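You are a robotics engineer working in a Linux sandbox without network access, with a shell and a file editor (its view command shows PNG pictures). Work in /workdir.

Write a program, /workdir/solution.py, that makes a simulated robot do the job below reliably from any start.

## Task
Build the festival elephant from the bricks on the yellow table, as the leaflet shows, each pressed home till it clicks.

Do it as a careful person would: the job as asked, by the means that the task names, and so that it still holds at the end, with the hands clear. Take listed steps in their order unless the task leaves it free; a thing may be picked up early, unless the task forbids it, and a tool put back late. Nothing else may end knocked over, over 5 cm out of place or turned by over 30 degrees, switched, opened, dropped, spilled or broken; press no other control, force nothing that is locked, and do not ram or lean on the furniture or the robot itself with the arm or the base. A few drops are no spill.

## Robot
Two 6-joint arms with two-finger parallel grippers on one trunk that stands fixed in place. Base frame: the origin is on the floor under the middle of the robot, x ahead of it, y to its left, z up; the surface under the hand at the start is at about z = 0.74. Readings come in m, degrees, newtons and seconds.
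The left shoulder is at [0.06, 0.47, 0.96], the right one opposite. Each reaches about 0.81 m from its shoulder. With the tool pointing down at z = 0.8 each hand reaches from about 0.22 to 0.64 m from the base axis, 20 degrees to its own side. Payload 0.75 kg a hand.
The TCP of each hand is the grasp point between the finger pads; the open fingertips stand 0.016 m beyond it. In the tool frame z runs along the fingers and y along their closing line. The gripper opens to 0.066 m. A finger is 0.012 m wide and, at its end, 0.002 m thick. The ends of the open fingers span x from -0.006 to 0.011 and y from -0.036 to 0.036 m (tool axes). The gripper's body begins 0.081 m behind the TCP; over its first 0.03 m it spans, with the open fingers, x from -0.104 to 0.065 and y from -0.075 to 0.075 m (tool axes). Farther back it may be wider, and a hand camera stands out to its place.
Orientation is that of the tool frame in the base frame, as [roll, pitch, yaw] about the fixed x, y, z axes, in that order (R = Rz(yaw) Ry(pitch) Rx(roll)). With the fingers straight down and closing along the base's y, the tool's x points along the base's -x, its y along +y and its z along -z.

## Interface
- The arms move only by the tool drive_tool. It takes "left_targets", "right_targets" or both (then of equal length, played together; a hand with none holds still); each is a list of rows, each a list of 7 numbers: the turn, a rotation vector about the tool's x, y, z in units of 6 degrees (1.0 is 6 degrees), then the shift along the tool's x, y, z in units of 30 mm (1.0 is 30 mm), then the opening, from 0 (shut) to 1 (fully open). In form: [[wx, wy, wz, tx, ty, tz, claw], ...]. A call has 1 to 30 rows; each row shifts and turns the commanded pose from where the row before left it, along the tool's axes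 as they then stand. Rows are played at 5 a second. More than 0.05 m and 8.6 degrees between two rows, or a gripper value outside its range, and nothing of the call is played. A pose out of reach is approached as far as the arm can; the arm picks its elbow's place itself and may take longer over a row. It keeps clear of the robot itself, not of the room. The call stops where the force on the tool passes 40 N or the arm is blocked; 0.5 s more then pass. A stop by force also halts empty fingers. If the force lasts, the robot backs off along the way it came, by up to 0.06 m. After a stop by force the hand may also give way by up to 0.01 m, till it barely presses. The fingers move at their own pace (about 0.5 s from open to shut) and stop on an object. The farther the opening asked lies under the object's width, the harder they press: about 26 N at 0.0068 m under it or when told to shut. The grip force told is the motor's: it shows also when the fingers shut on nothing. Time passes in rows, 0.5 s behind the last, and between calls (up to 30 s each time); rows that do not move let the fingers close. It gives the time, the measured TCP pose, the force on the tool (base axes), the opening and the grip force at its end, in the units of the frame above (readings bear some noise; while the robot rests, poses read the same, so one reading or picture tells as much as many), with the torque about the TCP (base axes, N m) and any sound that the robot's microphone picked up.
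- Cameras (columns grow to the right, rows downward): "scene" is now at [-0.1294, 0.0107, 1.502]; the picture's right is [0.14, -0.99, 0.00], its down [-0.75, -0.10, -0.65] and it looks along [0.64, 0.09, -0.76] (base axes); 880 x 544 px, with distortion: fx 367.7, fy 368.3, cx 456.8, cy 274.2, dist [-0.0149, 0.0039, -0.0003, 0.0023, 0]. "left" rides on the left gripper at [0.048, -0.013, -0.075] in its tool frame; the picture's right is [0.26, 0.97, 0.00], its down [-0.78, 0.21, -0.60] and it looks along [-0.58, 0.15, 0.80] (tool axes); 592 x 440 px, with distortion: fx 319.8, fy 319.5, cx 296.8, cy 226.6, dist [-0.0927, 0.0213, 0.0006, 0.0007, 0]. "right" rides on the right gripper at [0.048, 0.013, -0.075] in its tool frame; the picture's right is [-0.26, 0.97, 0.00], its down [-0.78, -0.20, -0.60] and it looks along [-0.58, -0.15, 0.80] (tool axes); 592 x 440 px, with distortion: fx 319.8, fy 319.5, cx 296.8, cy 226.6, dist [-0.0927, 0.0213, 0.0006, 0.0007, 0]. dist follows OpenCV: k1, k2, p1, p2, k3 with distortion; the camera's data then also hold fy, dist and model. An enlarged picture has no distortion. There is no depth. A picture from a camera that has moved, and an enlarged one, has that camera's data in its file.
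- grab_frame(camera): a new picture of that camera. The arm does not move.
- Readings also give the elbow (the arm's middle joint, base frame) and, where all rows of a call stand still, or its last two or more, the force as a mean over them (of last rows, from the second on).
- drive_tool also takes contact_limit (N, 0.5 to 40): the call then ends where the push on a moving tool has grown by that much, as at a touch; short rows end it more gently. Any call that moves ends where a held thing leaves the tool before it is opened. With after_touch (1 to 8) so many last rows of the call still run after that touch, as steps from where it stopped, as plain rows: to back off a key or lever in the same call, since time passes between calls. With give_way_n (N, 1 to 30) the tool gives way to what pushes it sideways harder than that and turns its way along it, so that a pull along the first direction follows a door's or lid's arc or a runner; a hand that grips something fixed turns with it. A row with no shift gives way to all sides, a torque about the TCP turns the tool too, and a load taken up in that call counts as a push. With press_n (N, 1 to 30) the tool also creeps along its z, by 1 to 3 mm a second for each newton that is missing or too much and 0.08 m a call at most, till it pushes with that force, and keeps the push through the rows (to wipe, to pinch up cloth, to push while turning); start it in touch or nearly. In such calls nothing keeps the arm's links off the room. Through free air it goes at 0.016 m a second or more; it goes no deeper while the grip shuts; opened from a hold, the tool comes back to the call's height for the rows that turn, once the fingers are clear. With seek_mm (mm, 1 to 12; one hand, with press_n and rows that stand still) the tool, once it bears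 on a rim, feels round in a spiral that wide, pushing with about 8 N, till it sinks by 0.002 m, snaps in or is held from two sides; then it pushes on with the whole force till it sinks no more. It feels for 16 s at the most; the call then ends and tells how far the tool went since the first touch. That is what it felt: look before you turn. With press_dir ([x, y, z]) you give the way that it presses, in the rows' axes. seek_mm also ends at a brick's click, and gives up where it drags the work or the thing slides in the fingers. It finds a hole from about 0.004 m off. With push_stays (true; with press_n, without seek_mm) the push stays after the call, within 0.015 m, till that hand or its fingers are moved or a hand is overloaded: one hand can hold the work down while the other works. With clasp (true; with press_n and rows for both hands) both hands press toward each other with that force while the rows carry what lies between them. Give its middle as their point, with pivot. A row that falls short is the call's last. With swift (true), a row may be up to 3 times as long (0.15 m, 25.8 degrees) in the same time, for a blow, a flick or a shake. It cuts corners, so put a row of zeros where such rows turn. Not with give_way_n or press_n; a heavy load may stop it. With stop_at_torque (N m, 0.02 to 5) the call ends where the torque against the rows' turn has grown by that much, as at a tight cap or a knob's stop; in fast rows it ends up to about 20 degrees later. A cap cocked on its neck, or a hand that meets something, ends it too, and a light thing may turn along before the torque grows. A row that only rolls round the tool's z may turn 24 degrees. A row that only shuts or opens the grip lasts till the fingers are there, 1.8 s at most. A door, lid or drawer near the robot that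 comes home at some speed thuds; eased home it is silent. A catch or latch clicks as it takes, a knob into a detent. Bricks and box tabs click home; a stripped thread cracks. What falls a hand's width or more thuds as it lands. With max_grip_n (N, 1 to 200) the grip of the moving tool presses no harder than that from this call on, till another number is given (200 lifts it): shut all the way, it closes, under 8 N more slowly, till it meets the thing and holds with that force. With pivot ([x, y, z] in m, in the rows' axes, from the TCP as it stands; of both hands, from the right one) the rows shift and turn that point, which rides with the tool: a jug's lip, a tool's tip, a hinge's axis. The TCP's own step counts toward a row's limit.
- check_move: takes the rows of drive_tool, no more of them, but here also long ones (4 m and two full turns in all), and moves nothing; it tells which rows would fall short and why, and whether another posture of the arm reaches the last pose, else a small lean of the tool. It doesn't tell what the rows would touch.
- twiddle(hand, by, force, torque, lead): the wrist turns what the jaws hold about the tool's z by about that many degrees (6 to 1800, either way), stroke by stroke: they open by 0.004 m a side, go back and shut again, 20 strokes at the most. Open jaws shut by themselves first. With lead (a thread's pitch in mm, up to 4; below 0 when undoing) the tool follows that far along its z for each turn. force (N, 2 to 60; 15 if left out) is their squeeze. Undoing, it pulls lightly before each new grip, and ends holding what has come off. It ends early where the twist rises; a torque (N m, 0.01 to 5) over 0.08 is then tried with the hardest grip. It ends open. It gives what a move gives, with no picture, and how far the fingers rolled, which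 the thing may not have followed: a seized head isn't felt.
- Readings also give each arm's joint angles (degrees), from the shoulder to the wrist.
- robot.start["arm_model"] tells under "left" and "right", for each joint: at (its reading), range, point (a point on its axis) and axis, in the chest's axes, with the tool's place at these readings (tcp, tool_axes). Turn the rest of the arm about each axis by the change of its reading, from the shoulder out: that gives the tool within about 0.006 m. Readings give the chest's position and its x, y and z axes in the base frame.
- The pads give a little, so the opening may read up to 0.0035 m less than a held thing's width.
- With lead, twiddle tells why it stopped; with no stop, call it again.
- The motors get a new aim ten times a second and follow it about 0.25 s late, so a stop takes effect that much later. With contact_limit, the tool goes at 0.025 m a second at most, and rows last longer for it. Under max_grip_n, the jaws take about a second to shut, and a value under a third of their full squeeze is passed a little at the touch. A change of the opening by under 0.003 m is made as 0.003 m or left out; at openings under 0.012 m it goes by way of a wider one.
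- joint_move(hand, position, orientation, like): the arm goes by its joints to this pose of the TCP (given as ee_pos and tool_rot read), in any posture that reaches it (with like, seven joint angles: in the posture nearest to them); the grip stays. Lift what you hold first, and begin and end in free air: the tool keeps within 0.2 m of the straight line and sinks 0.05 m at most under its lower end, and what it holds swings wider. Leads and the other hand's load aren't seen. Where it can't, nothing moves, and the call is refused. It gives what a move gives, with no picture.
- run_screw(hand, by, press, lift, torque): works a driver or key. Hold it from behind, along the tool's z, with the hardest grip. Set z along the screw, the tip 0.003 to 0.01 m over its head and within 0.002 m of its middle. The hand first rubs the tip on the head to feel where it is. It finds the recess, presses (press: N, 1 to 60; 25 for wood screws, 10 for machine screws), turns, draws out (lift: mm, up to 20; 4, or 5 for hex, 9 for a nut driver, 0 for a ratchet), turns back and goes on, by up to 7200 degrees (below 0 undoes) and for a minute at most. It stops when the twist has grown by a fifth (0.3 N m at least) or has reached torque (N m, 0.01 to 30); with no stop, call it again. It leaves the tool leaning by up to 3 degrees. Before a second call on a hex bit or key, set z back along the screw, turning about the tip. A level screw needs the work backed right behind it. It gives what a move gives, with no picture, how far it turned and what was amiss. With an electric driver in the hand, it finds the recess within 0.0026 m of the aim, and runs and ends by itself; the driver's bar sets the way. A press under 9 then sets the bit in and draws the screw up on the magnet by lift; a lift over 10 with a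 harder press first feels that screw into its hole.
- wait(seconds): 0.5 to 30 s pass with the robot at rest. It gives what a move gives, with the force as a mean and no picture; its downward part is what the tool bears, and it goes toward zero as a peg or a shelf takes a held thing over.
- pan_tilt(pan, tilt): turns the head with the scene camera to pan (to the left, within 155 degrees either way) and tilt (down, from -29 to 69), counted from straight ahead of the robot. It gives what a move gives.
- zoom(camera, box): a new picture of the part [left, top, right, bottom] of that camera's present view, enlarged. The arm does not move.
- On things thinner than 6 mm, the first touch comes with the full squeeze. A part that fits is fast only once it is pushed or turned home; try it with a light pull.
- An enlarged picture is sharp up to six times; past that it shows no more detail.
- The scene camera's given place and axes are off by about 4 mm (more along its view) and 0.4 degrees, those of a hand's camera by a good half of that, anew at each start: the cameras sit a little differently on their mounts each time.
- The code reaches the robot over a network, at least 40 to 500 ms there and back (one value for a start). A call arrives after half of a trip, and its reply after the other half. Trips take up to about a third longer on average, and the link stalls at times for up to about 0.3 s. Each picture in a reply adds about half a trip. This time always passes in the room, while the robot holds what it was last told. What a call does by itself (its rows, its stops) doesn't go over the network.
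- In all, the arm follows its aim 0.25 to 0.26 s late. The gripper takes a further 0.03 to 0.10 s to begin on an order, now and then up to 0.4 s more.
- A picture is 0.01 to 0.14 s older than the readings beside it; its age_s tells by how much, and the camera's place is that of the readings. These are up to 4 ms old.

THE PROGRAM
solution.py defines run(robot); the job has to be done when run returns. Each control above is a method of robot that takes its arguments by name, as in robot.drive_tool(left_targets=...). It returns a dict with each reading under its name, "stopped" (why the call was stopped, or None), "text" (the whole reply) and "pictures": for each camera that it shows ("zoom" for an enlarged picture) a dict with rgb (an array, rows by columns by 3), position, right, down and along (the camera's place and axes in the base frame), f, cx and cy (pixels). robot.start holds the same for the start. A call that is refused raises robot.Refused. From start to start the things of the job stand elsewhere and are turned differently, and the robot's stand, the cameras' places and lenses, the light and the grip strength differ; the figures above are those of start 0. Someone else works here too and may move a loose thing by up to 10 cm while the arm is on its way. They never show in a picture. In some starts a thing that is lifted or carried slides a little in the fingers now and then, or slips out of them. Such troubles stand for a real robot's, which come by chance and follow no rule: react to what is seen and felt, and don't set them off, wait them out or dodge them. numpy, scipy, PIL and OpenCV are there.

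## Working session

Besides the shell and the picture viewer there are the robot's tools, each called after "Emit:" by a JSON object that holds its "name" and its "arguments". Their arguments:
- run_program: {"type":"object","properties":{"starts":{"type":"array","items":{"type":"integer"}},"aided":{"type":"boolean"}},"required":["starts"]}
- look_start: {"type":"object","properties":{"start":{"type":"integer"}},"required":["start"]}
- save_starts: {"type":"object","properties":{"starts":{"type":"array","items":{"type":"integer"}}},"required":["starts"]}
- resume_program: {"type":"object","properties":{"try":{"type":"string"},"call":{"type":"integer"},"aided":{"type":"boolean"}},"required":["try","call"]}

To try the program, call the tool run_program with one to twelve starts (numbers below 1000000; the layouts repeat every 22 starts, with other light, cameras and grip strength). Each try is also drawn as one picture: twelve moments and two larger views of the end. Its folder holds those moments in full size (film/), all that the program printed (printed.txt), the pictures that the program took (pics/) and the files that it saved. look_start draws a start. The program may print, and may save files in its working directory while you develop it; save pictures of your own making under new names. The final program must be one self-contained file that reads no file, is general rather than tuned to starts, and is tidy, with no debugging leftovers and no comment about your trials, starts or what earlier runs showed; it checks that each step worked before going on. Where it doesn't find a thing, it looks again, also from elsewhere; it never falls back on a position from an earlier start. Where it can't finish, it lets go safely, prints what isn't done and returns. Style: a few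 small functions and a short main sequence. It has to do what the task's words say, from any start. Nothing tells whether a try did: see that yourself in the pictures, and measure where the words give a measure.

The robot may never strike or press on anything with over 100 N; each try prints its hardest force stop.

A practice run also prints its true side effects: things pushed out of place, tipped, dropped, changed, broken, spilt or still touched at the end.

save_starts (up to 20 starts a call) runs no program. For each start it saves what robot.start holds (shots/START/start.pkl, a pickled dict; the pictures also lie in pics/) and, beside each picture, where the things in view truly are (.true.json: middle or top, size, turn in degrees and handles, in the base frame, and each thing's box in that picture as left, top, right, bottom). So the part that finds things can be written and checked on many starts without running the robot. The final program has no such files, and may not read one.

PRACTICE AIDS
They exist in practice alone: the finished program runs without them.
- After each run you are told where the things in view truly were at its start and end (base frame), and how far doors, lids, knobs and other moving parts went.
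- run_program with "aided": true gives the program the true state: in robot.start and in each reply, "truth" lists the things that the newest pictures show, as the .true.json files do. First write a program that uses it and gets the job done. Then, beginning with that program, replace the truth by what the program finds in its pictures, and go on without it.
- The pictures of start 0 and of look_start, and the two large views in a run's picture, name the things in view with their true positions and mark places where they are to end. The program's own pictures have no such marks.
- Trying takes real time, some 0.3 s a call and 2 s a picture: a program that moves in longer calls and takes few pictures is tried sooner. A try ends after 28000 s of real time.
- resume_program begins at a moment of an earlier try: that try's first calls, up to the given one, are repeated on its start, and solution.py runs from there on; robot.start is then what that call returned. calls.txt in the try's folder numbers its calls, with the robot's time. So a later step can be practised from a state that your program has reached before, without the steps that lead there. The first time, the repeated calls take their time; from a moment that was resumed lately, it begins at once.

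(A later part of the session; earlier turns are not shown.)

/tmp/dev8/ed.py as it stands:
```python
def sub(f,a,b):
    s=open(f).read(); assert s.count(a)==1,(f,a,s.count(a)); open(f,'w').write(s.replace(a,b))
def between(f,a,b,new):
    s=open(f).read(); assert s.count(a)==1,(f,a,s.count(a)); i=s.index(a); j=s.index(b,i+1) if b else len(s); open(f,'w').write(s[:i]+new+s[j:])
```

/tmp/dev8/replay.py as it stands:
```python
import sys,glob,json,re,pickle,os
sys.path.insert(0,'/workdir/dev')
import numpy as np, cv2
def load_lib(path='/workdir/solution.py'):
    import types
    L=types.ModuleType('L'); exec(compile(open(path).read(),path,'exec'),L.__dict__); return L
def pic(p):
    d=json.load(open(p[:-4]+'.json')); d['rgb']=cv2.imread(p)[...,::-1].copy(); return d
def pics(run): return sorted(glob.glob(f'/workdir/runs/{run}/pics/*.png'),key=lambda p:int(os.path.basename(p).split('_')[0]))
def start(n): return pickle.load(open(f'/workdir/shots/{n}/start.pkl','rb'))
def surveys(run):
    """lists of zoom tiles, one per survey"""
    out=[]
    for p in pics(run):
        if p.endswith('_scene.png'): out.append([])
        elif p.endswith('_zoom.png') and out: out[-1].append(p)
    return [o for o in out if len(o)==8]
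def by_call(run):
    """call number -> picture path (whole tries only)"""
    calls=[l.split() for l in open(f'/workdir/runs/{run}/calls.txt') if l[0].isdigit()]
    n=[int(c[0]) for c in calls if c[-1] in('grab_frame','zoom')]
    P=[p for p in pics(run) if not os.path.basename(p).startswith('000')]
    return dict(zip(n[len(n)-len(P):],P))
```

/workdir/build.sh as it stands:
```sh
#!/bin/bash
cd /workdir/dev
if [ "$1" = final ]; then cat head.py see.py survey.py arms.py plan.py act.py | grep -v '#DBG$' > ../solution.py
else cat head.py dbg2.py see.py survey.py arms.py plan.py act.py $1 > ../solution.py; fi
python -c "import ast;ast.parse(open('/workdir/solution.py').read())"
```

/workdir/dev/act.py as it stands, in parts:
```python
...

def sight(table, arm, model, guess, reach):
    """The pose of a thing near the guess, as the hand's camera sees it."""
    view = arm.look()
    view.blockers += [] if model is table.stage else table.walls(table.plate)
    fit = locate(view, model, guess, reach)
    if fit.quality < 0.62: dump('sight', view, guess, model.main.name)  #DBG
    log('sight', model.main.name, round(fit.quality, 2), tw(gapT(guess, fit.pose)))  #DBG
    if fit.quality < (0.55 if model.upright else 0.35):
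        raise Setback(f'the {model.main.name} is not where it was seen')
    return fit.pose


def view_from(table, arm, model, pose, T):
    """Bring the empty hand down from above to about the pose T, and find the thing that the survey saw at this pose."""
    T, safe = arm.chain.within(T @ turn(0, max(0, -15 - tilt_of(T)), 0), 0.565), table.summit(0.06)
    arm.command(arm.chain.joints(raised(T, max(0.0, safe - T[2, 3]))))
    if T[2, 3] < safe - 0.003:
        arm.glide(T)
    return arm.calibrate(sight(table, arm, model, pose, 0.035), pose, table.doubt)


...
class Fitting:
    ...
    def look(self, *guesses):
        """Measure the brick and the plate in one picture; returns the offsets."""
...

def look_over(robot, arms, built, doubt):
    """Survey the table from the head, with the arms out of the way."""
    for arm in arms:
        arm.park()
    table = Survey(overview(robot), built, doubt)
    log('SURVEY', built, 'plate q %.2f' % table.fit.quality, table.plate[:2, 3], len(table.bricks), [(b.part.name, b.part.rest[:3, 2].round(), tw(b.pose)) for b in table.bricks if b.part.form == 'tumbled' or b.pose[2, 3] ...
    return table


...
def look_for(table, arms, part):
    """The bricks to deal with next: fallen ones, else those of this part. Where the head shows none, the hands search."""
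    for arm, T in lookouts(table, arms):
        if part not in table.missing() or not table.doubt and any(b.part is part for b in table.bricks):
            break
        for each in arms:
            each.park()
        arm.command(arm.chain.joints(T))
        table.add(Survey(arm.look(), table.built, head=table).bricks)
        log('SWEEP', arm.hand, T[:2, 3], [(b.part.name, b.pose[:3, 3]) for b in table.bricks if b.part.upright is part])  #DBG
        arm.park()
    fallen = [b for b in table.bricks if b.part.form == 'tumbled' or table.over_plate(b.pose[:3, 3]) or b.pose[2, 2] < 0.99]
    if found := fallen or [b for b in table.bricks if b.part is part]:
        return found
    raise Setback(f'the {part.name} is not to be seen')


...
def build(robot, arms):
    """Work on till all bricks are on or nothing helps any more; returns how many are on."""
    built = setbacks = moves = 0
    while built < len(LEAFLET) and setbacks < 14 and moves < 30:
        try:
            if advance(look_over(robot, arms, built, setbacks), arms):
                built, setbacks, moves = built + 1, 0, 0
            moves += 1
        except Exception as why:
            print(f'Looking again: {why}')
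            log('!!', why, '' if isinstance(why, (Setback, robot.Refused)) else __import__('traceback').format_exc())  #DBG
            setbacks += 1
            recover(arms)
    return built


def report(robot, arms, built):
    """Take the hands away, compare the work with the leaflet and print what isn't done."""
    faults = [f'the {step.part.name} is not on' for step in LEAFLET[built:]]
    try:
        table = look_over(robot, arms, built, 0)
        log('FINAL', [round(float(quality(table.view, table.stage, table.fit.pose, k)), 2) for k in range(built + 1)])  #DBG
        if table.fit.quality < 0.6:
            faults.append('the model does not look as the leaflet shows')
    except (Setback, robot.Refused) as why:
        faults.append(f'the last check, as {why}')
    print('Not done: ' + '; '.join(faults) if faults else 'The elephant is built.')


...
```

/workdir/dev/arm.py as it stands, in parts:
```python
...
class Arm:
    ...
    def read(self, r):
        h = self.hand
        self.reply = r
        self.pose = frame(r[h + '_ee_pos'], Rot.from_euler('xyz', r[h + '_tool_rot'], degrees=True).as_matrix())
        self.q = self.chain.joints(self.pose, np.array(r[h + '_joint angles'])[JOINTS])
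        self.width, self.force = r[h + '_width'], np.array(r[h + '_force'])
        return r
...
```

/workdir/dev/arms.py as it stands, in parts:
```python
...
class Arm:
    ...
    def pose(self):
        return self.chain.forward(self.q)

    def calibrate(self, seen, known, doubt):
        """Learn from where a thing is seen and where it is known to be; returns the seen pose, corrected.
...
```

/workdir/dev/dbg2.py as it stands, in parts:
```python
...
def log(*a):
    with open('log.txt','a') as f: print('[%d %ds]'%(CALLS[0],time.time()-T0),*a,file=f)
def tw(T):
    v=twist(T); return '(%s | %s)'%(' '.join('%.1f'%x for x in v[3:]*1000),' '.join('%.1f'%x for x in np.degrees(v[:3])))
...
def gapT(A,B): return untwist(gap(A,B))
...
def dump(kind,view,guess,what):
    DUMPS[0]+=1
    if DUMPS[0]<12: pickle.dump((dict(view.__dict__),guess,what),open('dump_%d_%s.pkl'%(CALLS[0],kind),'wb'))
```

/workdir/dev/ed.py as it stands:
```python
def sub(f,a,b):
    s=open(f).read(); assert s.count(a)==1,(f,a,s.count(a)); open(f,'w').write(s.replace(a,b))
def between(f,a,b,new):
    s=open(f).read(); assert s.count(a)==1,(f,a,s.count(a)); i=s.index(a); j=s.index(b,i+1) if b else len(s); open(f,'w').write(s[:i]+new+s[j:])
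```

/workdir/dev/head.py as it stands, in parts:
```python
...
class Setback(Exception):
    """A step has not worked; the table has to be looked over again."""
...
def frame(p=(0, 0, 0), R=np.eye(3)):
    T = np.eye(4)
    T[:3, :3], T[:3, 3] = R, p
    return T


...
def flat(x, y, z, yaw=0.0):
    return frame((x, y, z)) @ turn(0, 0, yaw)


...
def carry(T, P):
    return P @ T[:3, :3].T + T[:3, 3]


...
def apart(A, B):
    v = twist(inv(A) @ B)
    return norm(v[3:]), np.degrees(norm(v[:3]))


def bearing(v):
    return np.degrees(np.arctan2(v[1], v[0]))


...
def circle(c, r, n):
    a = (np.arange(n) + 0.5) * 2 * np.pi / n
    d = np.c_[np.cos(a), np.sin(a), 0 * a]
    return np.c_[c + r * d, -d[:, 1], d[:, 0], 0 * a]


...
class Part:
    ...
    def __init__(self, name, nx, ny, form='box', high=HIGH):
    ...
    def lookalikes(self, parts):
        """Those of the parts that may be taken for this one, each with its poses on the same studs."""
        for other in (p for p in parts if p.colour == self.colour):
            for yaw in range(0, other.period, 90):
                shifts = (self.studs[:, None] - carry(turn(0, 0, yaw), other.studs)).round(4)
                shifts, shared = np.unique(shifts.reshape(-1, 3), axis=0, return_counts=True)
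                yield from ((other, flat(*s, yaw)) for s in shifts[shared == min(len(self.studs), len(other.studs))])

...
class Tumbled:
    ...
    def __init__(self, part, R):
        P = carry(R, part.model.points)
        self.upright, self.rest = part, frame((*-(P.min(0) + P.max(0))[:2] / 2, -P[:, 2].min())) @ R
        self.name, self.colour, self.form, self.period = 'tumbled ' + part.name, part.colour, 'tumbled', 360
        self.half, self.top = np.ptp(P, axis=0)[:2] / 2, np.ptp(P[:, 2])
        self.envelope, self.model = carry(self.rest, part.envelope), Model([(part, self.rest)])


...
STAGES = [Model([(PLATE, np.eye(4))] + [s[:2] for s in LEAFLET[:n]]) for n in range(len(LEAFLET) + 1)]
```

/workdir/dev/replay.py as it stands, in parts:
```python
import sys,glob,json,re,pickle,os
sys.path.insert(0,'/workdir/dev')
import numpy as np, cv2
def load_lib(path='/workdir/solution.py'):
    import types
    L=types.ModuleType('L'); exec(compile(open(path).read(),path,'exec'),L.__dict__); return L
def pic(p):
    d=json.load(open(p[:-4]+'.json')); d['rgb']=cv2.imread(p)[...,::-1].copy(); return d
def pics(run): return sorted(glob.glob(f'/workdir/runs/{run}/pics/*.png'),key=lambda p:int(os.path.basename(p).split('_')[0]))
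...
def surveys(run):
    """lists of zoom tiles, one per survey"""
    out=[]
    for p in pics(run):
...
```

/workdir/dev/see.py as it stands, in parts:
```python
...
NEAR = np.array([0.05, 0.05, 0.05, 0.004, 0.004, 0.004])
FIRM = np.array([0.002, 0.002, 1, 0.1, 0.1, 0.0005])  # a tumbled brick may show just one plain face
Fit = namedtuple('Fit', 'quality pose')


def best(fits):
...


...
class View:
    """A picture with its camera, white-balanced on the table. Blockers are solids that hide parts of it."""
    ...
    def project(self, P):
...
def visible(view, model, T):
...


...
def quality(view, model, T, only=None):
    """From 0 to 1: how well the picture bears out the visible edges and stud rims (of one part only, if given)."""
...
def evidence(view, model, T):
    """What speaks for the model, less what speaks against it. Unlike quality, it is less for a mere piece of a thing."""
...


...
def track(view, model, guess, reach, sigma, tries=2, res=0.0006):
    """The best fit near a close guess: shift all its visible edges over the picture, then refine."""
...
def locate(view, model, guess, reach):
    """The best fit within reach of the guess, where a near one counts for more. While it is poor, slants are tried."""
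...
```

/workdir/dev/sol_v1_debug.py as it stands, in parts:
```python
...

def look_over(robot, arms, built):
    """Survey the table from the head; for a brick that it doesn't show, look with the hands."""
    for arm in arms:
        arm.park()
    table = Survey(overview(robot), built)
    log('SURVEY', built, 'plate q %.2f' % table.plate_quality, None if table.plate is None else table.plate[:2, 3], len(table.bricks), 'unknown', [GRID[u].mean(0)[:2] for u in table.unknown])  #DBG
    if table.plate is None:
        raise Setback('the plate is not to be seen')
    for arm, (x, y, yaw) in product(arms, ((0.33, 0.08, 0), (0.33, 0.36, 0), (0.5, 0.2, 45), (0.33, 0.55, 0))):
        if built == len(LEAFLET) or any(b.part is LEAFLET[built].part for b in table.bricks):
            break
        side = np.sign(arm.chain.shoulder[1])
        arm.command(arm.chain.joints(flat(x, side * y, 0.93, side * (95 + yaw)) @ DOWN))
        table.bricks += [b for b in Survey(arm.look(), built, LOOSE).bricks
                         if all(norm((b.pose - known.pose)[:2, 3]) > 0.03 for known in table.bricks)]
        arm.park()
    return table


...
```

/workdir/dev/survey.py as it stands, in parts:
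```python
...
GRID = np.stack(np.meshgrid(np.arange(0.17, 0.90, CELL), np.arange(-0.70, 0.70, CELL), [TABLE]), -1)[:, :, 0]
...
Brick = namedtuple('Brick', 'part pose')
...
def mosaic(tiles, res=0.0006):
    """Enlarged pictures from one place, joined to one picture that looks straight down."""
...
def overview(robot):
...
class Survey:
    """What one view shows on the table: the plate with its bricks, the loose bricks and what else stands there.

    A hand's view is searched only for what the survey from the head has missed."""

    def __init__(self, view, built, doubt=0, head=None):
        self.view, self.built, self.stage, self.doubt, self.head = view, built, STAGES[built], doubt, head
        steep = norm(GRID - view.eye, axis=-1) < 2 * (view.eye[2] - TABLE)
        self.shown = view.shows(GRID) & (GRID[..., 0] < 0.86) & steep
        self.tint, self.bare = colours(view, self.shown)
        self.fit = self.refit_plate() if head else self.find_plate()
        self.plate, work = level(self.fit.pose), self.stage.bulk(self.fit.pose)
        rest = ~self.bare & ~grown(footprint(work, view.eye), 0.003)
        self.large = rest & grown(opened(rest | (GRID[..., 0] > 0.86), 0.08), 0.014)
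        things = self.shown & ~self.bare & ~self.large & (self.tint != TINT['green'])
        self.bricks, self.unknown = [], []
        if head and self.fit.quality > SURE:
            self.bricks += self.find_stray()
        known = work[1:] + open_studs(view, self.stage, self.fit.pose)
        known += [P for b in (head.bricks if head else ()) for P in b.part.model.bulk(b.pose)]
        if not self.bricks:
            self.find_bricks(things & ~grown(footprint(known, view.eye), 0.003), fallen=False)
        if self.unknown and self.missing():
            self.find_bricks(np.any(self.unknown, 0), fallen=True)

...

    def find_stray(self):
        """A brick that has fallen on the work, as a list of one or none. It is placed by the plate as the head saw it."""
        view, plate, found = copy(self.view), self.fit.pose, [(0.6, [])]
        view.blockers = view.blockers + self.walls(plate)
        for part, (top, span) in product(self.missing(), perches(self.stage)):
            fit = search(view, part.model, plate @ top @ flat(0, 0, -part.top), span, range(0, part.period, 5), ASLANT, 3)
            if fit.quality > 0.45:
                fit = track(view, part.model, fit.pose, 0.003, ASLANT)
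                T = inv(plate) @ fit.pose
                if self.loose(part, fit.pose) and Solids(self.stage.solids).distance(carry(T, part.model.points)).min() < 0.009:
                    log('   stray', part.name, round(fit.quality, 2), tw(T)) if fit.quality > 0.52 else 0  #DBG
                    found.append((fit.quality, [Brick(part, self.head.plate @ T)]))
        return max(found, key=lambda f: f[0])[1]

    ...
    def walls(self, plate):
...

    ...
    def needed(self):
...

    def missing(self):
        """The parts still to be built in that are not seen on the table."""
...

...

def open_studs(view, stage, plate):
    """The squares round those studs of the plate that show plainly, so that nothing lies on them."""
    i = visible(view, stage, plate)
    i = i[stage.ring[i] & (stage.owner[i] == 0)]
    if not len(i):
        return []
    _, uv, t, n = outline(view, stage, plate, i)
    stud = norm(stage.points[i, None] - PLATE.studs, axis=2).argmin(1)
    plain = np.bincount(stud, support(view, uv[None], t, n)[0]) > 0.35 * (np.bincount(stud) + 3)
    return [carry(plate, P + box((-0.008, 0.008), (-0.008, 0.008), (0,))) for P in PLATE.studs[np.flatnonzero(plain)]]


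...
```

```bash
cd /workdir/dev && cat > t84.py <<'E'
from replay import *
import collections,time
L=load_lib(); np.set_printoptions(precision=2,suppress=True,linewidth=200); L.log=lambda *a:0
PARTS={s.part.name:s.part for s in L.LEAFLET}
def ranked(view,part,T):
    opts=sorted(part.lookalikes(PARTS.values()),key=lambda o:-L.evidence(view,o[0].model,T@o[1]))[:4]
    res=[]
    for other,S in opts:
        if other is part and L.apart(S,np.eye(4))[1]<1: continue
        fit=L.track(view,other.model,T@S,0.002,L.NEAR,1)
        res.append((L.evidence(view,other.model,fit.pose),other,S,fit))
    return L.evidence(view,part.model,T),sorted(res,key=lambda r:-r[0])
FA=collections.defaultdict(list); DET=collections.defaultdict(list); t0=time.time()
for p,name,n,q,T,bl in pickle.load(open('sights.pkl','rb')):
    view=L.View(pic(p),bl); part=PARTS[name]
    e,res=ranked(view,part,T); FA[name,n].append((res[0][0]-e,res[0][0]/e,res[0][3].quality-q))
    if res[0][0]>e-2: print('FA',p[-32:],name,round(e),res[0][1].name,round(res[0][0]))
    if part.half[0]<0.02:
      for w,S in part.lookalikes([PARTS[k] for k in('grey slope','grey 1x2','grey 2x2')]):
        if w is part and L.apart(S,np.eye(4))[1]<1: continue
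        f=L.locate(view,w.model,T@S,0.035) if len(w.studs)==len(part.studs) else L.track(view,w.model,T@S,0.003,L.LOOSE)
        e,res=ranked(view,w,f.pose)
        d=L.apart(res[0][3].pose,T); right=res[0][1] is part and d[0]<0.004
        DET[name,w.name,n].append((res[0][0]-e,res[0][0]/e if e>0 else 9,right,f.quality,res[0][3].quality))
print(time.time()-t0)
for k in sorted(FA): a=np.array(FA[k]); print(k,len(a),'max',a.max(0),'med',np.median(a,0))
for k in sorted(DET): a=np.array(DET[k]); print(k,len(a),'min',a.min(0),'p10',np.percentile(a,10,0),'med',np.median(a,0),'right',a[:,2].mean().round(2))
E
time python t84.py
```

```text
281.24360871315
('grey 1x2', 1) 17 max [-14.44   0.81  -0.1 ] med [-19.03   0.74  -0.12]
('grey 1x2', 2) 17 max [-16.29   0.78  -0.11] med [-20.63   0.74  -0.13]
('grey 2x2', 1) 49 max [-29.46   0.69  -0.04] med [-42.     0.62  -0.11]
('grey 2x2', 2) 40 max [-20.28   0.79  -0.04] med [-42.87   0.61  -0.11]
('grey 2x4', 1) 23 max [-19.59   0.88  -0.04] med [-44.02   0.76  -0.14]
('grey 2x4', 2) 22 max [-19.17   0.87  -0.05] med [-41.31   0.77  -0.12]
('grey 2x6', 1) 23 max [-50.77   0.75   0.  ] med [-94.62   0.66  -0.05]
('grey 2x6', 2) 22 max [-48.88   0.75   0.  ] med [-82.01   0.67  -0.05]
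('grey slope', 1) 45 max [-13.76   0.85   0.03] med [-31.94   0.67  -0.09]
('grey slope', 2) 41 max [-2.8   0.97  0.03] med [-23.75   0.71  -0.04]
('grey 1x2', 'grey 2x2', 1) 34 min [40.06  2.17  1.    0.35  0.73] p10 [43.18  2.33  1.    0.36  0.75] med [53.62  3.72  1.    0.41  0.8 ] right 1.0
('grey 1x2', 'grey 2x2', 2) 34 min [43.78  2.24  1.    0.33  0.73] p10 [44.92  2.34  1.    0.35  0.74] med [53.34  3.49  1.    0.41  0.8 ] right 1.0
('grey 1x2', 'grey slope', 1) 34 min [14.44  1.24  1.    0.57  0.73] p10 [17.3   1.31  1.    0.6   0.74] med [26.35  1.53  1.    0.65  0.8 ] right 1.0
('grey 1x2', 'grey slope', 2) 34 min [15.22  1.24  1.    0.55  0.72] p10 [17.34  1.29  1.    0.57  0.74] med [25.13  1.48  1.    0.63  0.8 ] right 1.0
('grey 2x2', 'grey 1x2', 1) 196 min [38.06  1.58  1.    0.47  0.7 ] p10 [54.58  1.92  1.    0.53  0.77] med [76.11  3.03  1.    0.63  0.83] right 1.0
('grey 2x2', 'grey 1x2', 2) 160 min [38.82  1.56  1.    0.5   0.76] p10 [53.29  1.94  1.    0.56  0.78] med [70.98  2.76  1.    0.63  0.82] right 1.0
('grey 2x2', 'grey slope', 1) 392 min [30.    1.46  1.    0.41  0.7 ] p10 [46.49  1.71  1.    0.48  0.77] med [67.37  2.6   1.    0.6   0.82] right 1.0
('grey 2x2', 'grey slope', 2) 320 min [27.04  1.37  1.    0.43  0.76] p10 [47.46  1.74  1.    0.5   0.78] med [72.16  2.93  1.    0.6   0.82] right 1.0
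('grey slope', 'grey 1x2', 1) 45 min [-5.08  0.92  0.    0.51  0.67] p10 [14.2   1.22  1.    0.65  0.71] med [26.99  1.52  1.    0.72  0.76] right 0.98
('grey slope', 'grey 1x2', 2) 41 min [2.38 1.03 1.   0.61 0.72] p10 [18.04  1.28  1.    0.65  0.73] med [22.92  1.38  1.    0.71  0.76] right 1.0
('grey slope', 'grey 2x2', 1) 90 min [31.54  1.5   1.    0.22  0.68] p10 [36.4   1.7   1.    0.31  0.72] med [53.11  2.94  1.    0.45  0.76] right 1.0
('grey slope', 'grey 2x2', 2) 82 min [33.26  1.55  1.    0.29  0.72] p10 [38.68  1.83  1.    0.32  0.73] med [62.66  3.41  1.    0.43  0.76] right 1.0
('grey slope', 'grey slope', 1) 45 min [23.95  1.44  0.    0.43  0.65] p10 [31.95  2.02  1.    0.52  0.7 ] med [52.91  2.78  1.    0.59  0.75] right 0.96
('grey slope', 'grey slope', 2) 41 min [28.6   1.51  0.    0.54  0.7 ] p10 [36.57  1.75  1.    0.55  0.73] med [55.6   2.63  1.    0.59  0.76] right 0.98
real	4m41.606s
user	4m40.776s
sys	0m4.751s
```

```bash
cd /workdir/dev && cat > t85.py <<'E'
exec(open('t84.py').read().split('FA=')[0])
ims=[]
def draw(im,view,model,T,c):
    for u in view.project(L.carry(T,model.points[L.visible(view,model,T)])): cv2.circle(im,(int(u[0]*2),int(u[1]*2)),1,c,-1)
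for p,name,n,q,T,bl in pickle.load(open('sights.pkl','rb')):
    if name!='grey slope': continue
    view=L.View(pic(p),bl); part=PARTS[name]
    for w,S in part.lookalikes([PARTS[k] for k in('grey slope','grey 1x2')]):
        if w is part and L.apart(S,np.eye(4))[1]<1: continue
        f=L.locate(view,w.model,T@S,0.035)
        e,res=ranked(view,w,f.pose)
        d=L.apart(res[0][3].pose,T); right=res[0][1] is part and d[0]<0.004
        if not right or res[0][0]-e<10:
            print(p[-34:],n,w.name,round(f.quality,2),round(e),L.tw(L.inv(T@S)@f.pose),[(r[1].name,round(r[0]),round(r[3].quality,2)) for r in res],d)
            im=cv2.resize(view.rgb[...,::-1],None,fx=2,fy=2); draw(im,view,part.model,T,(0,255,0)); draw(im,view,w.model,f.pose,(0,0,255))
            c=(view.project(T[:3,3])*2).astype(int); im=np.pad(im,((200,200),(200,200),(0,0))); ims.append(im[c[1]+20:c[1]+360,c[0]+30:c[0]+370])
cv2.imwrite('/tmp/a.png',np.hstack(ims[:5]))
E
time python t85.py
```

```text
ns/057_start453/pics/670_right.png 1 grey slope 0.56 22 (-2.2 -0.1 -0.7 | -0.4 5.4 0.2) [('grey 1x2', 46, np.float64(0.65)), ('grey slope', 45, np.float64(0.63)), ('grey 2x2', 22, np.float64(0.42))] (np.float64(0.0058600003947141144), np.float64(179.7667611631342))
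ns/057_start453/pics/670_right.png 1 grey 1x2 0.72 65 (3.9 0.0 0.3 | 0.1 -10.2 -0.1) [('grey slope', 59, np.float64(0.67)), ('grey 2x2', 37, np.float64(0.47)), ('grey slope', 26, np.float64(0.57))] (np.float64(0.004105308275375102), np.float64(10.094602910738661))
ns/057_start454/pics/625_right.png 2 grey slope 0.56 22 (-1.9 -0.0 -0.6 | -0.2 4.6 0.3) [('grey 1x2', 59, np.float64(0.7)), ('grey slope', 52, np.float64(0.64)), ('grey 2x2', 16, np.float64(0.39))] (np.float64(0.007873546609501793), np.float64(179.7708291919996))
ns/057_start456/pics/421_right.png 1 grey slope 0.58 26 (-2.1 -0.0 -0.3 | -0.1 5.1 0.3) [('grey 1x2', 54, np.float64(0.69)), ('grey slope', 52, np.float64(0.65)), ('grey 2x2', 46, np.float64(0.5))] (np.float64(0.005933476377981245), np.float64(179.38154251863432))
uns/057_start458/pics/799_left.png 2 grey 1x2 0.74 62 (0.1 0.2 -0.1 | 0.9 -0.1 1.1) [('grey slope', 68, np.float64(0.73)), ('grey 2x2', 32, np.float64(0.47)), ('grey slope', 22, np.float64(0.52))] (np.float64(0.00015799326598168453), np.float64(0.6177749264613819))
ns/057_start459/pics/345_right.png 1 grey 1x2 0.74 64 (2.2 0.5 0.7 | 1.5 -6.1 0.4) [('grey slope', 66, np.float64(0.71)), ('grey 2x2', 35, np.float64(0.47)), ('grey slope', 24, np.float64(0.58))] (np.float64(0.002449800246648046), np.float64(6.183185956933113))
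ns/057_start459/pics/672_right.png 1 grey 1x2 0.71 54 (3.9 -0.1 -0.2 | -0.2 -9.3 -0.1) [('grey slope', 53, np.float64(0.67)), ('grey slope', 29, np.float64(0.59)), ('grey 2x2', 29, np.float64(0.46))] (np.float64(0.003928804060717148), np.float64(9.27269096448146))
uns/057_start462/pics/640_left.png 2 grey 1x2 0.8 82 (-0.0 0.0 0.1 | 0.2 0.0 0.1) [('grey slope', 85, np.float64(0.77)), ('grey 2x2', 51, np.float64(0.52)), ('grey slope', 37, np.float64(0.58))] (np.float64(8.081810296358099e-05), np.float64(0.24444930289269629))
real	1m23.322s
user	1m22.460s
sys	0m3.530s
```

View /tmp/a.png

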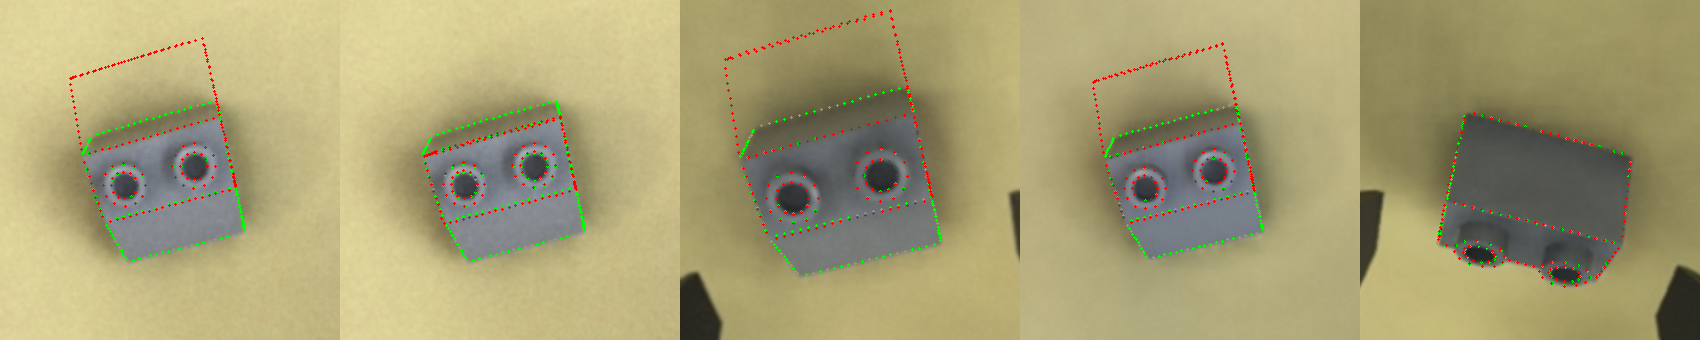

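```bash
cd /workdir/dev && cat > e71.py <<'E'
from ed import *
open('see.py','a').write('''

def identify(view, part, T, parts):
    """Which of the parts lies where this one was fitted at T: its lead in evidence, the part and its pose relative to T."""
    top = frame(part.studs.mean(0))
    upright = flat(*(T @ top)[:3, 3], bearing(T[:, 0])) @ inv(top)
    rivals = [(other, S) for other, S in part.lookalikes(parts) if other is not part or S[0, 0] < 0]
    rivals.sort(key=lambda rival: -evidence(view, rival[0].model, T @ rival[1]))
    own, found = evidence(view, part.model, T), [(-np.inf, part, np.eye(4))]
    for other, S in rivals[:3]:
        fit = best(track(view, other.model, guess @ S, 0.002, NEAR, 1) for guess in (T, upright))
        found.append((evidence(view, other.model, fit.pose) - own, other, S))
    return max(found, key=lambda f: f[0])
''')
E
PYTHONPATH=. python e71.py && cd .. && ./build.sh && cd dev && cat > t84.py <<'E'
from replay import *
import collections,time
L=load_lib(); np.set_printoptions(precision=2,suppress=True,linewidth=200); L.log=lambda *a:0
PARTS={s.part.name:s.part for s in L.LEAFLET}
FA=collections.defaultdict(list); DET=collections.defaultdict(list); tt=[]
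for p,name,n,q,T,bl in pickle.load(open('sights.pkl','rb')):
    if n!=int(sys.argv[1]): continue
    view=L.View(pic(p),bl); part=PARTS[name]; t0=time.time()
    lead,o,S=L.identify(view,part,T,PARTS.values()); FA[name].append(lead); tt.append(time.time()-t0)
    if len(part.studs)==2:
      for w,S in part.lookalikes([PARTS[k] for k in('grey slope','grey 1x2')]):
        if w is part and L.apart(S,np.eye(4))[1]<1: continue
        f=L.locate(view,w.model,T@S,0.035)
        lead,o,S=L.identify(view,w,f.pose,PARTS.values())
        right=o is part and L.apart(f.pose@S,T)[0]<0.008
        DET[name,w.name].append((lead,right))
        if lead<10 or not right: print(p[-32:],name,w.name,round(lead),o.name)
print(np.mean(tt),np.max(tt))
for k in sorted(FA): a=np.array(FA[k]); print(k,len(a),'max',a.max(0).round(),'med',np.median(a,0).round())
for k in sorted(DET): a=np.array(DET[k]); print(k,len(a),'min',a.min(0),'p10',np.percentile(a,10,0),'med',np.median(a,0),'right',a[:,1].mean().round(2))
E
python t84.py 1 > /tmp/o1 & python t84.py 2 > /tmp/o2; wait; cat /tmp/o1 /tmp/o2
```

```text
/057_start453/pics/670_right.png grey slope grey 1x2 6 grey slope
/057_start459/pics/345_right.png grey slope grey 1x2 7 grey slope
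0.11195182648434002 0.15349102020263672
grey 1x2 17 max -14.0 med -19.0
grey 2x2 49 max -29.0 med -42.0
grey 2x4 23 max -20.0 med -43.0
grey 2x6 23 max -51.0 med -94.0
grey slope 45 max -13.0 med -30.0
('grey 1x2', 'grey slope') 34 min [14.44  1.  ] p10 [17.36  1.  ] med [25.31  1.  ] right 1.0
('grey slope', 'grey 1x2') 45 min [5.58 1.  ] p10 [15.15  1.  ] med [26.8  1. ] right 1.0
('grey slope', 'grey slope') 45 min [24.44  1.  ] p10 [40.33  1.  ] med [54.18  1.  ] right 1.0
s/057_start458/pics/799_left.png grey slope grey 1x2 6 grey slope
s/057_start462/pics/640_left.png grey slope grey 1x2 4 grey slope
0.11277583451338218 0.1539309024810791
grey 1x2 17 max -16.0 med -20.0
grey 2x2 40 max -20.0 med -43.0
grey 2x4 22 max -19.0 med -41.0
grey 2x6 22 max -49.0 med -81.0
grey slope 41 max -3.0 med -23.0
('grey 1x2', 'grey slope') 34 min [15.22  1.  ] p10 [17.34  1.  ] med [25.37  1.  ] right 1.0
('grey slope', 'grey 1x2') 41 min [3.73 1.  ] p10 [18.04  1.  ] med [24.06  1.  ] right 1.0
('grey slope', 'grey slope') 41 min [16.21  1.  ] p10 [32.85  1.  ] med [55.6  1. ] right 1.0
```

```bash
cd /workdir/dev && cat > t86.py <<'E'
from replay import *
L=load_lib(); np.set_printoptions(precision=2,suppress=True,linewidth=200); L.log=lambda *a:0
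tiles=surveys(sys.argv[1])[int(sys.argv[2])]
view=L.mosaic([pic(p) for p in tiles]); t=L.Survey(view,int(sys.argv[3]))
ims=[]
for b in t.bricks:
    if b.part.colour!='grey': continue
    c=view.project(b.pose[:3,3]+(0,0,.01)).astype(int); im=view.rgb[c[1]-70:c[1]+70,c[0]-70:c[0]+70,::-1]
    im=cv2.resize(im,None,fx=1.8,fy=1.8); m=im.copy()
    uv=(view.project(L.GRID[~t.bare])-c+70)*1.8
    for u in uv[(uv>0).all(1)&(uv<252).all(1)]: cv2.circle(m,(int(u[0]),int(u[1])),1,(0,0,255),-1)
    cv2.putText(im,b.part.name,(3,15),0,.5,(0,0,0)); ims.append(np.vstack([im,m]))
cv2.imwrite('/tmp/a.png',np.hstack(ims))
E
python t86.py 059_start1118 0 0
```

```text
(no output)
```

View /tmp/a.png

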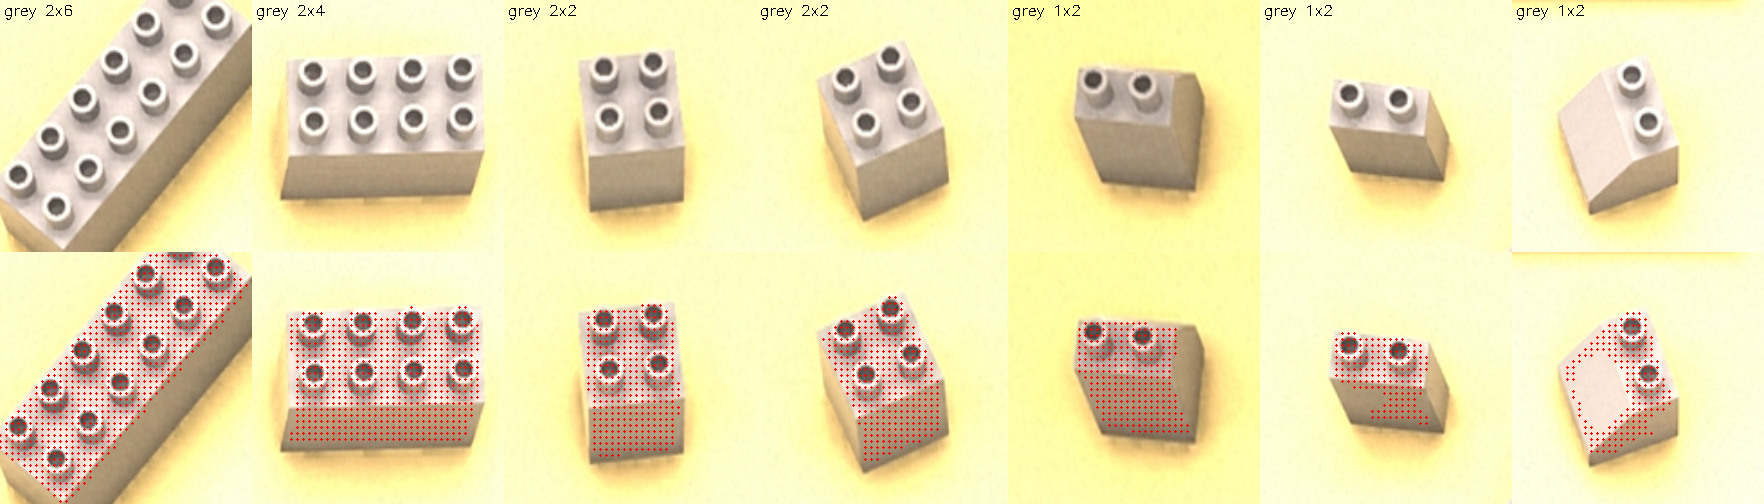

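```bash
cd /workdir/dev && ls ../shots | wc -l && cat > e72.py <<'E'
from ed import *
between('see.py','def identify(',None,'''def rival(view, part, T, parts, least):
    """The likeliest of the parts to lie where this one was fitted at T, with a fit of at least this quality."""
    top = frame(part.studs.mean(0))
    upright = flat(*(T @ top)[:3, 3], bearing(T[:, 0])) @ inv(top)
    own, found = evidence(view, part.model, T), [Rival(-np.inf, part, np.eye(4))]
    for other, S in sorted(part.lookalikes(parts), key=lambda alike: -evidence(view, alike[0].model, T @ alike[1]))[:3]:
        fit = best(track(view, other.model, guess @ S, 0.002, NEAR, 1) for guess in (T, upright))
        if fit.quality > least:
            found.append(Rival(evidence(view, other.model, fit.pose) - own, other, S))
    return max(found, key=lambda r: r.lead)
''')
sub('see.py',"Fit = namedtuple('Fit', 'quality pose')\n","Fit = namedtuple('Fit', 'quality pose')\nRival = namedtuple('Rival', 'lead part offset')  # lead: in evidence; offset: its pose in the frame of the part it rivals\n")
sub('head.py','''        for other in (p for p in parts if p.colour == self.colour):
            for yaw in range(0, other.period, 90):
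''','''        for other in (p for p in parts if p.colour == self.colour):
            for yaw in range(90 * (other is self), other.period, 90):
''')
sub('survey.py','''    def __init__(self, view, built, doubt=0, head=None):
        self.view, self.built, self.stage, self.doubt, self.head = view, built, STAGES[built], doubt, head
''','''    def __init__(self, view, built, doubt=0, proven=(), head=None):
        self.view, self.built, self.stage, self.doubt, self.proven, self.head = view, built, STAGES[built], doubt, proven, head
''')
sub('survey.py','''    A hand's view is searched only for what the survey from the head has missed."""''','''    Proven are bricks that a hand has found to be other than they seemed.
    A hand's view is searched only for what the survey from the head has missed."""''')
sub('survey.py','''fallen=False)
''','''fallen=False)
            self.sort_out()
''')
sub('survey.py','''    def find_stray(self):''','''    def sort_out(self):
        """Put in the proven bricks. Of a part that is found too often, the least sure is taken for a missing look-alike."""
        for known in self.proven:
            self.bricks = [known if same_studs(b, known) else b for b in self.bricks]
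        while surplus := Counter(b.part for b in self.bricks) - self.needed():
            options = [(rival(self.view, *b, self.missing(), 0.4), i) for i, b in enumerate(self.bricks)
                       if b.part in surplus and not any(b is known for known in self.proven)]
            log('   surplus', [(self.bricks[i].part.name, self.bricks[i].pose[:2, 3], r.lead, r.part.name) for r, i in options])  #DBG
            if not any(np.isfinite(other.lead) for other, _ in options):
                break
            other, i = max(options, key=lambda option: option[0].lead)
            self.bricks[i] = Brick(other.part, self.bricks[i].pose @ other.offset)

    def find_stray(self):''')
sub('survey.py','''def open_studs(''','''def same_studs(a, b):
    d = norm(carry(a.pose, a.part.studs)[:, None, :2] - carry(b.pose, b.part.studs)[:, :2], axis=2)
    return a.part.colour == b.part.colour and (d < 0.005).sum() == min(d.shape)


def open_studs(''')
between('act.py','def sight(','def view_from','''def sight(table, arm, model, guess, reach, verify=False):
    """The pose of a thing near the guess, as the hand's camera sees it. A brick is verified to be the part it seemed."""
    view, part = arm.look(), model.main
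    view.blockers += [] if model is table.stage else table.walls(table.plate)
    fit = locate(view, model, guess, reach)
    if fit.quality < 0.62: dump('sight', view, guess, model.main.name)  #DBG
    log('sight', model.main.name, round(fit.quality, 2), tw(gapT(guess, fit.pose)))  #DBG
    if verify and (other := rival(view, part, fit.pose, table.needed(), 0.6)).lead > 3:
        table.proven.append(Brick(other.part, guess @ other.offset))
        raise Setback(f'what seemed the {part.name} is a {other.part.name}, or lies the other way round')
    if verify and other.lead > -12: log('   rival', other.part.name, round(other.lead))  #DBG
    if fit.quality < (0.55 if model.upright else 0.35):
        raise Setback(f'the {part.name} is not where it was seen')
    return fit.pose


''')
sub('act.py','''    return arm.calibrate(sight(table, arm, model, pose, 0.035), pose, table.doubt)''','''    seen = sight(table, arm, model, pose, 0.035, verify=model.upright and model is not table.stage)
    return arm.calibrate(seen, pose, table.doubt)''')
sub('act.py','def look_over(robot, arms, built, doubt):','def look_over(robot, arms, built, doubt=0, proven=()):')
sub('act.py','Survey(overview(robot), built, doubt)','Survey(overview(robot), built, doubt, proven)')
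sub('act.py','Survey(arm.look(), table.built, head=table)','Survey(arm.look(), table.built, 0, table.proven, table)')
sub('act.py','''    built = setbacks = moves = 0
''','''    built, setbacks, moves, proven = 0, 0, 0, []
''')
sub('act.py','look_over(robot, arms, built, setbacks)','look_over(robot, arms, built, setbacks, proven)')
sub('act.py','look_over(robot, arms, built, 0)','look_over(robot, arms, built)')
E
PYTHONPATH=. python e72.py && cd .. && ./build.sh && cd dev && cat > t87.py <<'E'
from replay import *
L=load_lib(); np.set_printoptions(precision=3,suppress=True,linewidth=200); L.log=print
ALL=L.Counter(s.part for s in L.LEAFLET)
for run in sorted(os.listdir('/workdir/runs')):
    if not run.startswith(sys.argv[1]): continue
    tiles=surveys(run)[0]
    view=L.mosaic([pic(p) for p in tiles]); t=L.Survey(view,0)
    print(run,len(t.bricks),len(t.unknown),[p.name for p in t.missing()],' '.join('%s>%s %.0f;'%(b.part.name[5:],r.part.name[5:],r.lead) for b in t.bricks if b.part.colour=='grey' for r in [L.rival(view,*b,ALL,0.4)]))
E
python t87.py 057 > /tmp/o1 & python t87.py 059 > /tmp/o2; wait; cat /tmp/o1 /tmp/o2
```

```text
112
057_start441 11 0 [] 2x6>2x2 99; 2x4>2x2 72; slope>2x2 -14; 2x2>slope -7; 2x2>1x2 -13; slope>2x2 -39; 1x2>slope -14;
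057_start444 10 0 ['orange round'] 2x6>2x4 -49; 2x4>2x2 48; 2x2>slope -4; 2x2>slope -6; slope>2x2 -35; slope>1x2 -1; 1x2>slope -8;
057_start452 11 0 [] 2x6>1x2 198; 2x4>2x2 74; 2x2>1x2 14; 2x2>slope 22; slope>1x2 28; slope>1x2 1; 1x2>slope -17;
057_start453 11 0 [] 2x6>2x6 -inf; 2x4>slope 93; 2x2>1x2 59; 2x2>1x2 53; slope>2x2 45; slope>1x2 72; 1x2>slope -10;
057_start454 11 0 [] 2x6>2x4 152; 2x4>2x6 -39; slope>2x2 -39; 2x2>slope -61; 2x2>1x2 -37; slope>2x2 -46; 1x2>slope -27;
057_start455 10 1 ['grey 2x4'] 2x6>2x4 -88; 2x2>slope -60; slope>1x2 -41; slope>1x2 -21; 2x2>2x4 -59; 1x2>slope -27;
057_start456 11 0 [] 2x6>2x4 -85; 2x4>2x6 -81; slope>1x2 -9; 2x2>1x2 -52; 2x2>slope -46; slope>1x2 -29; 1x2>slope -23;
057_start457 11 0 [] 2x6>2x4 84; 2x4>2x6 23; slope>2x2 -38; 2x2>slope -45; 2x2>1x2 -36; slope>1x2 5; 1x2>slope -27;
057_start458 11 0 [] 2x6>2x4 -86; 2x4>2x6 -28; 2x2>1x2 -53; 2x2>slope -44; slope>1x2 -13; slope>2x2 -48; 1x2>slope -20;
057_start459 11 0 [] 2x6>2x4 96; 2x4>2x2 39; slope>1x2 52; slope>2x2 -19; 2x2>slope -1; 2x2>1x2 -18; 1x2>slope -13;
057_start462 11 0 [] 2x6>2x4 -80; 2x4>2x6 8; 2x2>slope 22; 2x2>slope -11; slope>2x2 -26; slope>1x2 -33; 1x2>slope -17;
057_start463 11 0 [] 2x6>2x4 -37; 2x4>2x2 60; slope>1x2 -64; 2x2>slope -55; 2x2>1x2 -48; slope>2x2 -51; 1x2>slope -21;
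059_start1102 11 0 [] 2x6>1x2 159; 2x4>2x2 57; 2x2>slope 52; 2x2>slope 77; slope>2x2 -16; slope>1x2 19; 1x2>slope -33;
059_start1103 11 1 [] 2x6>2x2 134; 2x4>2x6 -14; slope>2x2 25; 2x2>slope -23; 2x2>slope -18; slope>1x2 -17; 1x2>slope -10;
059_start1105 11 0 [] 2x6>2x6 -inf; 2x4>2x2 91; 2x2>1x2 78; slope>2x2 73; 2x2>slope 51; slope>1x2 40; 1x2>slope 37;
059_start1106 11 0 [] 2x6>2x2 111; 2x4>2x6 -45; 2x2>slope -25; 2x2>slope -37; slope>2x2 -27; slope>1x2 -35; 1x2>slope -29;
059_start1107 11 0 [] 2x6>1x2 171; 2x4>2x6 -30; slope>2x2 50; 2x2>1x2 -24; 2x2>1x2 -41; slope>1x2 -15; 1x2>slope -27;
059_start1108 11 0 [] 2x6>2x4 28; 2x4>2x6 -69; 2x2>slope -42; slope>1x2 -13; 2x2>slope -12; slope>2x2 -45; 1x2>slope -7;
059_start1109 11 0 [] 2x6>2x4 -57; 2x4>2x6 -78; slope>2x2 -43; 2x2>1x2 -58; 2x2>slope -40; slope>2x2 -48; 1x2>slope -25;
059_start1110 11 1 [] 2x6>2x4 154; 2x4>1x2 71; 2x2>slope -0; 2x2>1x2 14; slope>2x2 -27; slope>1x2 40; 1x2>slope 43;
059_start1111 10 0 ['pink 2x4'] 2x6>1x2 180; 2x4>2x2 107; 2x2>slope -1; 2x2>slope -11; slope>2x2 -29; slope>1x2 -0; 1x2>slope -14;
   surplus [('grey 1x2', array([0.738, 0.347]), np.float32(42.288853), 'grey slope'), ('grey 1x2', array([0.483, 0.273]), np.float32(-9.363213), 'grey slope'), ('grey 1x2', array([0.384, 0.004]), np.float32(57.28601), 'grey slope')]
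   surplus [('grey 1x2', array([0.738, 0.347]), np.float32(42.288853), 'grey slope'), ('grey 1x2', array([0.483, 0.273]), np.float32(-9.363213), 'grey slope')]
059_start1118 11 1 [] 2x6>2x4 -100; 2x4>2x6 -75; 2x2>1x2 -6; 2x2>1x2 -12; slope>1x2 -8; 1x2>slope -9; slope>2x2 -56;
059_start20 10 0 ['grey slope'] 2x6>2x4 60; 2x4>2x6 14; 2x2>1x2 -26; 2x2>slope -47; slope>1x2 -20; 1x2>slope 3;
059_start21 11 0 [] 2x6>1x2 62; 2x4>2x2 32; 2x2>slope -60; 2x2>slope -57; slope>2x2 -49; slope>1x2 -18; 1x2>slope -23;
```

```bash
cd /workdir/dev && cat > e73.py <<'E'
from ed import *
sub('see.py','''    top = frame(part.studs.mean(0))
    upright =''','''    T, top = track(view, part.model, T, 0.005, NEAR).pose, frame(part.studs.mean(0))
    upright =''')
E
PYTHONPATH=. python e73.py && cd .. && ./build.sh && cd dev; python t87.py 057 > /tmp/o1 & python t87.py 059 > /tmp/o2; wait; cat /tmp/o1 /tmp/o2
```

```text
057_start441 11 0 [] 2x6>2x4 -120; 2x4>2x6 -83; slope>2x2 -56; 2x2>slope -64; 2x2>1x2 -57; slope>2x2 -50; 1x2>slope -24;
057_start444 10 0 ['orange round'] 2x6>2x4 -83; 2x4>2x6 -84; 2x2>slope -54; 2x2>slope -55; slope>2x2 -38; slope>1x2 -20; 1x2>slope -25;
057_start452 11 0 [] 2x6>2x4 -108; 2x4>2x6 -75; 2x2>1x2 -51; 2x2>slope -57; slope>1x2 -27; slope>1x2 -34; 1x2>slope -27;
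057_start453 11 0 [] 2x6>2x4 -114; 2x4>2x6 -81; 2x2>1x2 -67; 2x2>1x2 -56; slope>2x2 -46; slope>1x2 -23; 1x2>slope -23;
057_start454 11 0 [] 2x6>2x4 -121; 2x4>2x6 -84; slope>2x2 -47; 2x2>slope -61; 2x2>1x2 -51; slope>2x2 -53; 1x2>slope -27;
057_start455 10 1 ['grey 2x4'] 2x6>2x4 -90; 2x2>slope -60; slope>1x2 -41; slope>1x2 -21; 2x2>2x4 -59; 1x2>slope -28;
057_start456 11 0 [] 2x6>2x4 -112; 2x4>2x6 -83; slope>1x2 -61; 2x2>1x2 -54; 2x2>slope -47; slope>1x2 -39; 1x2>slope -25;
057_start457 11 0 [] 2x6>2x4 -94; 2x4>2x6 -73; slope>2x2 -38; 2x2>slope -52; 2x2>1x2 -50; slope>1x2 -25; 1x2>slope -28;
057_start458 11 0 [] 2x6>2x4 -122; 2x4>2x6 -85; 2x2>1x2 -54; 2x2>slope -45; slope>1x2 -26; slope>2x2 -49; 1x2>slope -25;
057_start459 11 0 [] 2x6>2x4 -83; 2x4>2x6 -75; slope>1x2 -42; slope>2x2 -55; 2x2>slope -50; 2x2>1x2 -59; 1x2>slope -26;
057_start462 11 0 [] 2x6>2x4 -106; 2x4>2x6 -72; 2x2>1x2 -56; 2x2>slope -38; slope>2x2 -39; slope>1x2 -36; 1x2>slope -18;
057_start463 11 0 [] 2x6>2x4 -120; 2x4>2x6 -86; slope>1x2 -64; 2x2>slope -64; 2x2>1x2 -54; slope>2x2 -52; 1x2>slope -24;
059_start1102 11 0 [] 2x6>2x4 -111; 2x4>2x2 -69; 2x2>slope -54; 2x2>slope -55; slope>2x2 -34; slope>1x2 -19; 1x2>slope -34;
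059_start1103 11 1 [] 2x6>2x4 -107; 2x4>2x6 -85; slope>2x2 -38; 2x2>slope -55; 2x2>slope -53; slope>1x2 -35; 1x2>slope -22;
059_start1105 11 0 [] 2x6>2x4 34; 2x4>2x6 -79; 2x2>1x2 -52; slope>2x2 -56; 2x2>slope -42; slope>1x2 -23; 1x2>slope -19;
059_start1106 11 0 [] 2x6>2x4 -98; 2x4>2x6 -79; 2x2>slope -56; 2x2>slope -49; slope>2x2 -42; slope>1x2 -36; 1x2>slope -29;
059_start1107 11 0 [] 2x6>2x4 -99; 2x4>2x6 -76; slope>2x2 -48; 2x2>1x2 -49; 2x2>1x2 -52; slope>1x2 -37; 1x2>slope -28;
059_start1108 11 0 [] 2x6>2x4 -101; 2x4>2x6 -77; 2x2>slope -52; slope>1x2 -60; 2x2>slope -38; slope>2x2 -50; 1x2>slope -24;
059_start1109 11 0 [] 2x6>2x4 -93; 2x4>2x6 -83; slope>2x2 -46; 2x2>1x2 -61; 2x2>slope -44; slope>2x2 -56; 1x2>slope -28;
059_start1110 11 1 [] 2x6>2x4 -77; 2x4>2x6 -80; 2x2>slope -42; 2x2>1x2 -45; slope>2x2 -57; slope>1x2 -35; 1x2>slope -24;
059_start1111 10 0 ['pink 2x4'] 2x6>2x4 -117; 2x4>2x6 -79; 2x2>slope -62; 2x2>slope -55; slope>2x2 -36; slope>1x2 -36; 1x2>slope -26;
   surplus [('grey 1x2', array([0.738, 0.347]), np.float32(27.099045), 'grey slope'), ('grey 1x2', array([0.483, 0.273]), np.float32(-24.810822), 'grey slope'), ('grey 1x2', array([0.384, 0.004]), np.float32(57.28601), 'grey slope')]
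   surplus [('grey 1x2', array([0.738, 0.347]), np.float32(27.099045), 'grey slope'), ('grey 1x2', array([0.483, 0.273]), np.float32(-24.810822), 'grey slope')]
059_start1118 11 1 [] 2x6>2x4 -100; 2x4>2x6 -76; 2x2>1x2 -38; 2x2>1x2 -42; slope>1x2 -26; 1x2>slope -25; slope>2x2 -56;
059_start20 10 0 ['grey slope'] 2x6>2x4 -100; 2x4>2x6 -81; 2x2>1x2 -57; 2x2>slope -49; slope>1x2 -38; 1x2>slope -21;
059_start21 11 0 [] 2x6>2x4 -112; 2x4>2x6 -86; 2x2>slope -62; 2x2>slope -59; slope>2x2 -57; slope>1x2 -38; 1x2>slope -23;
```

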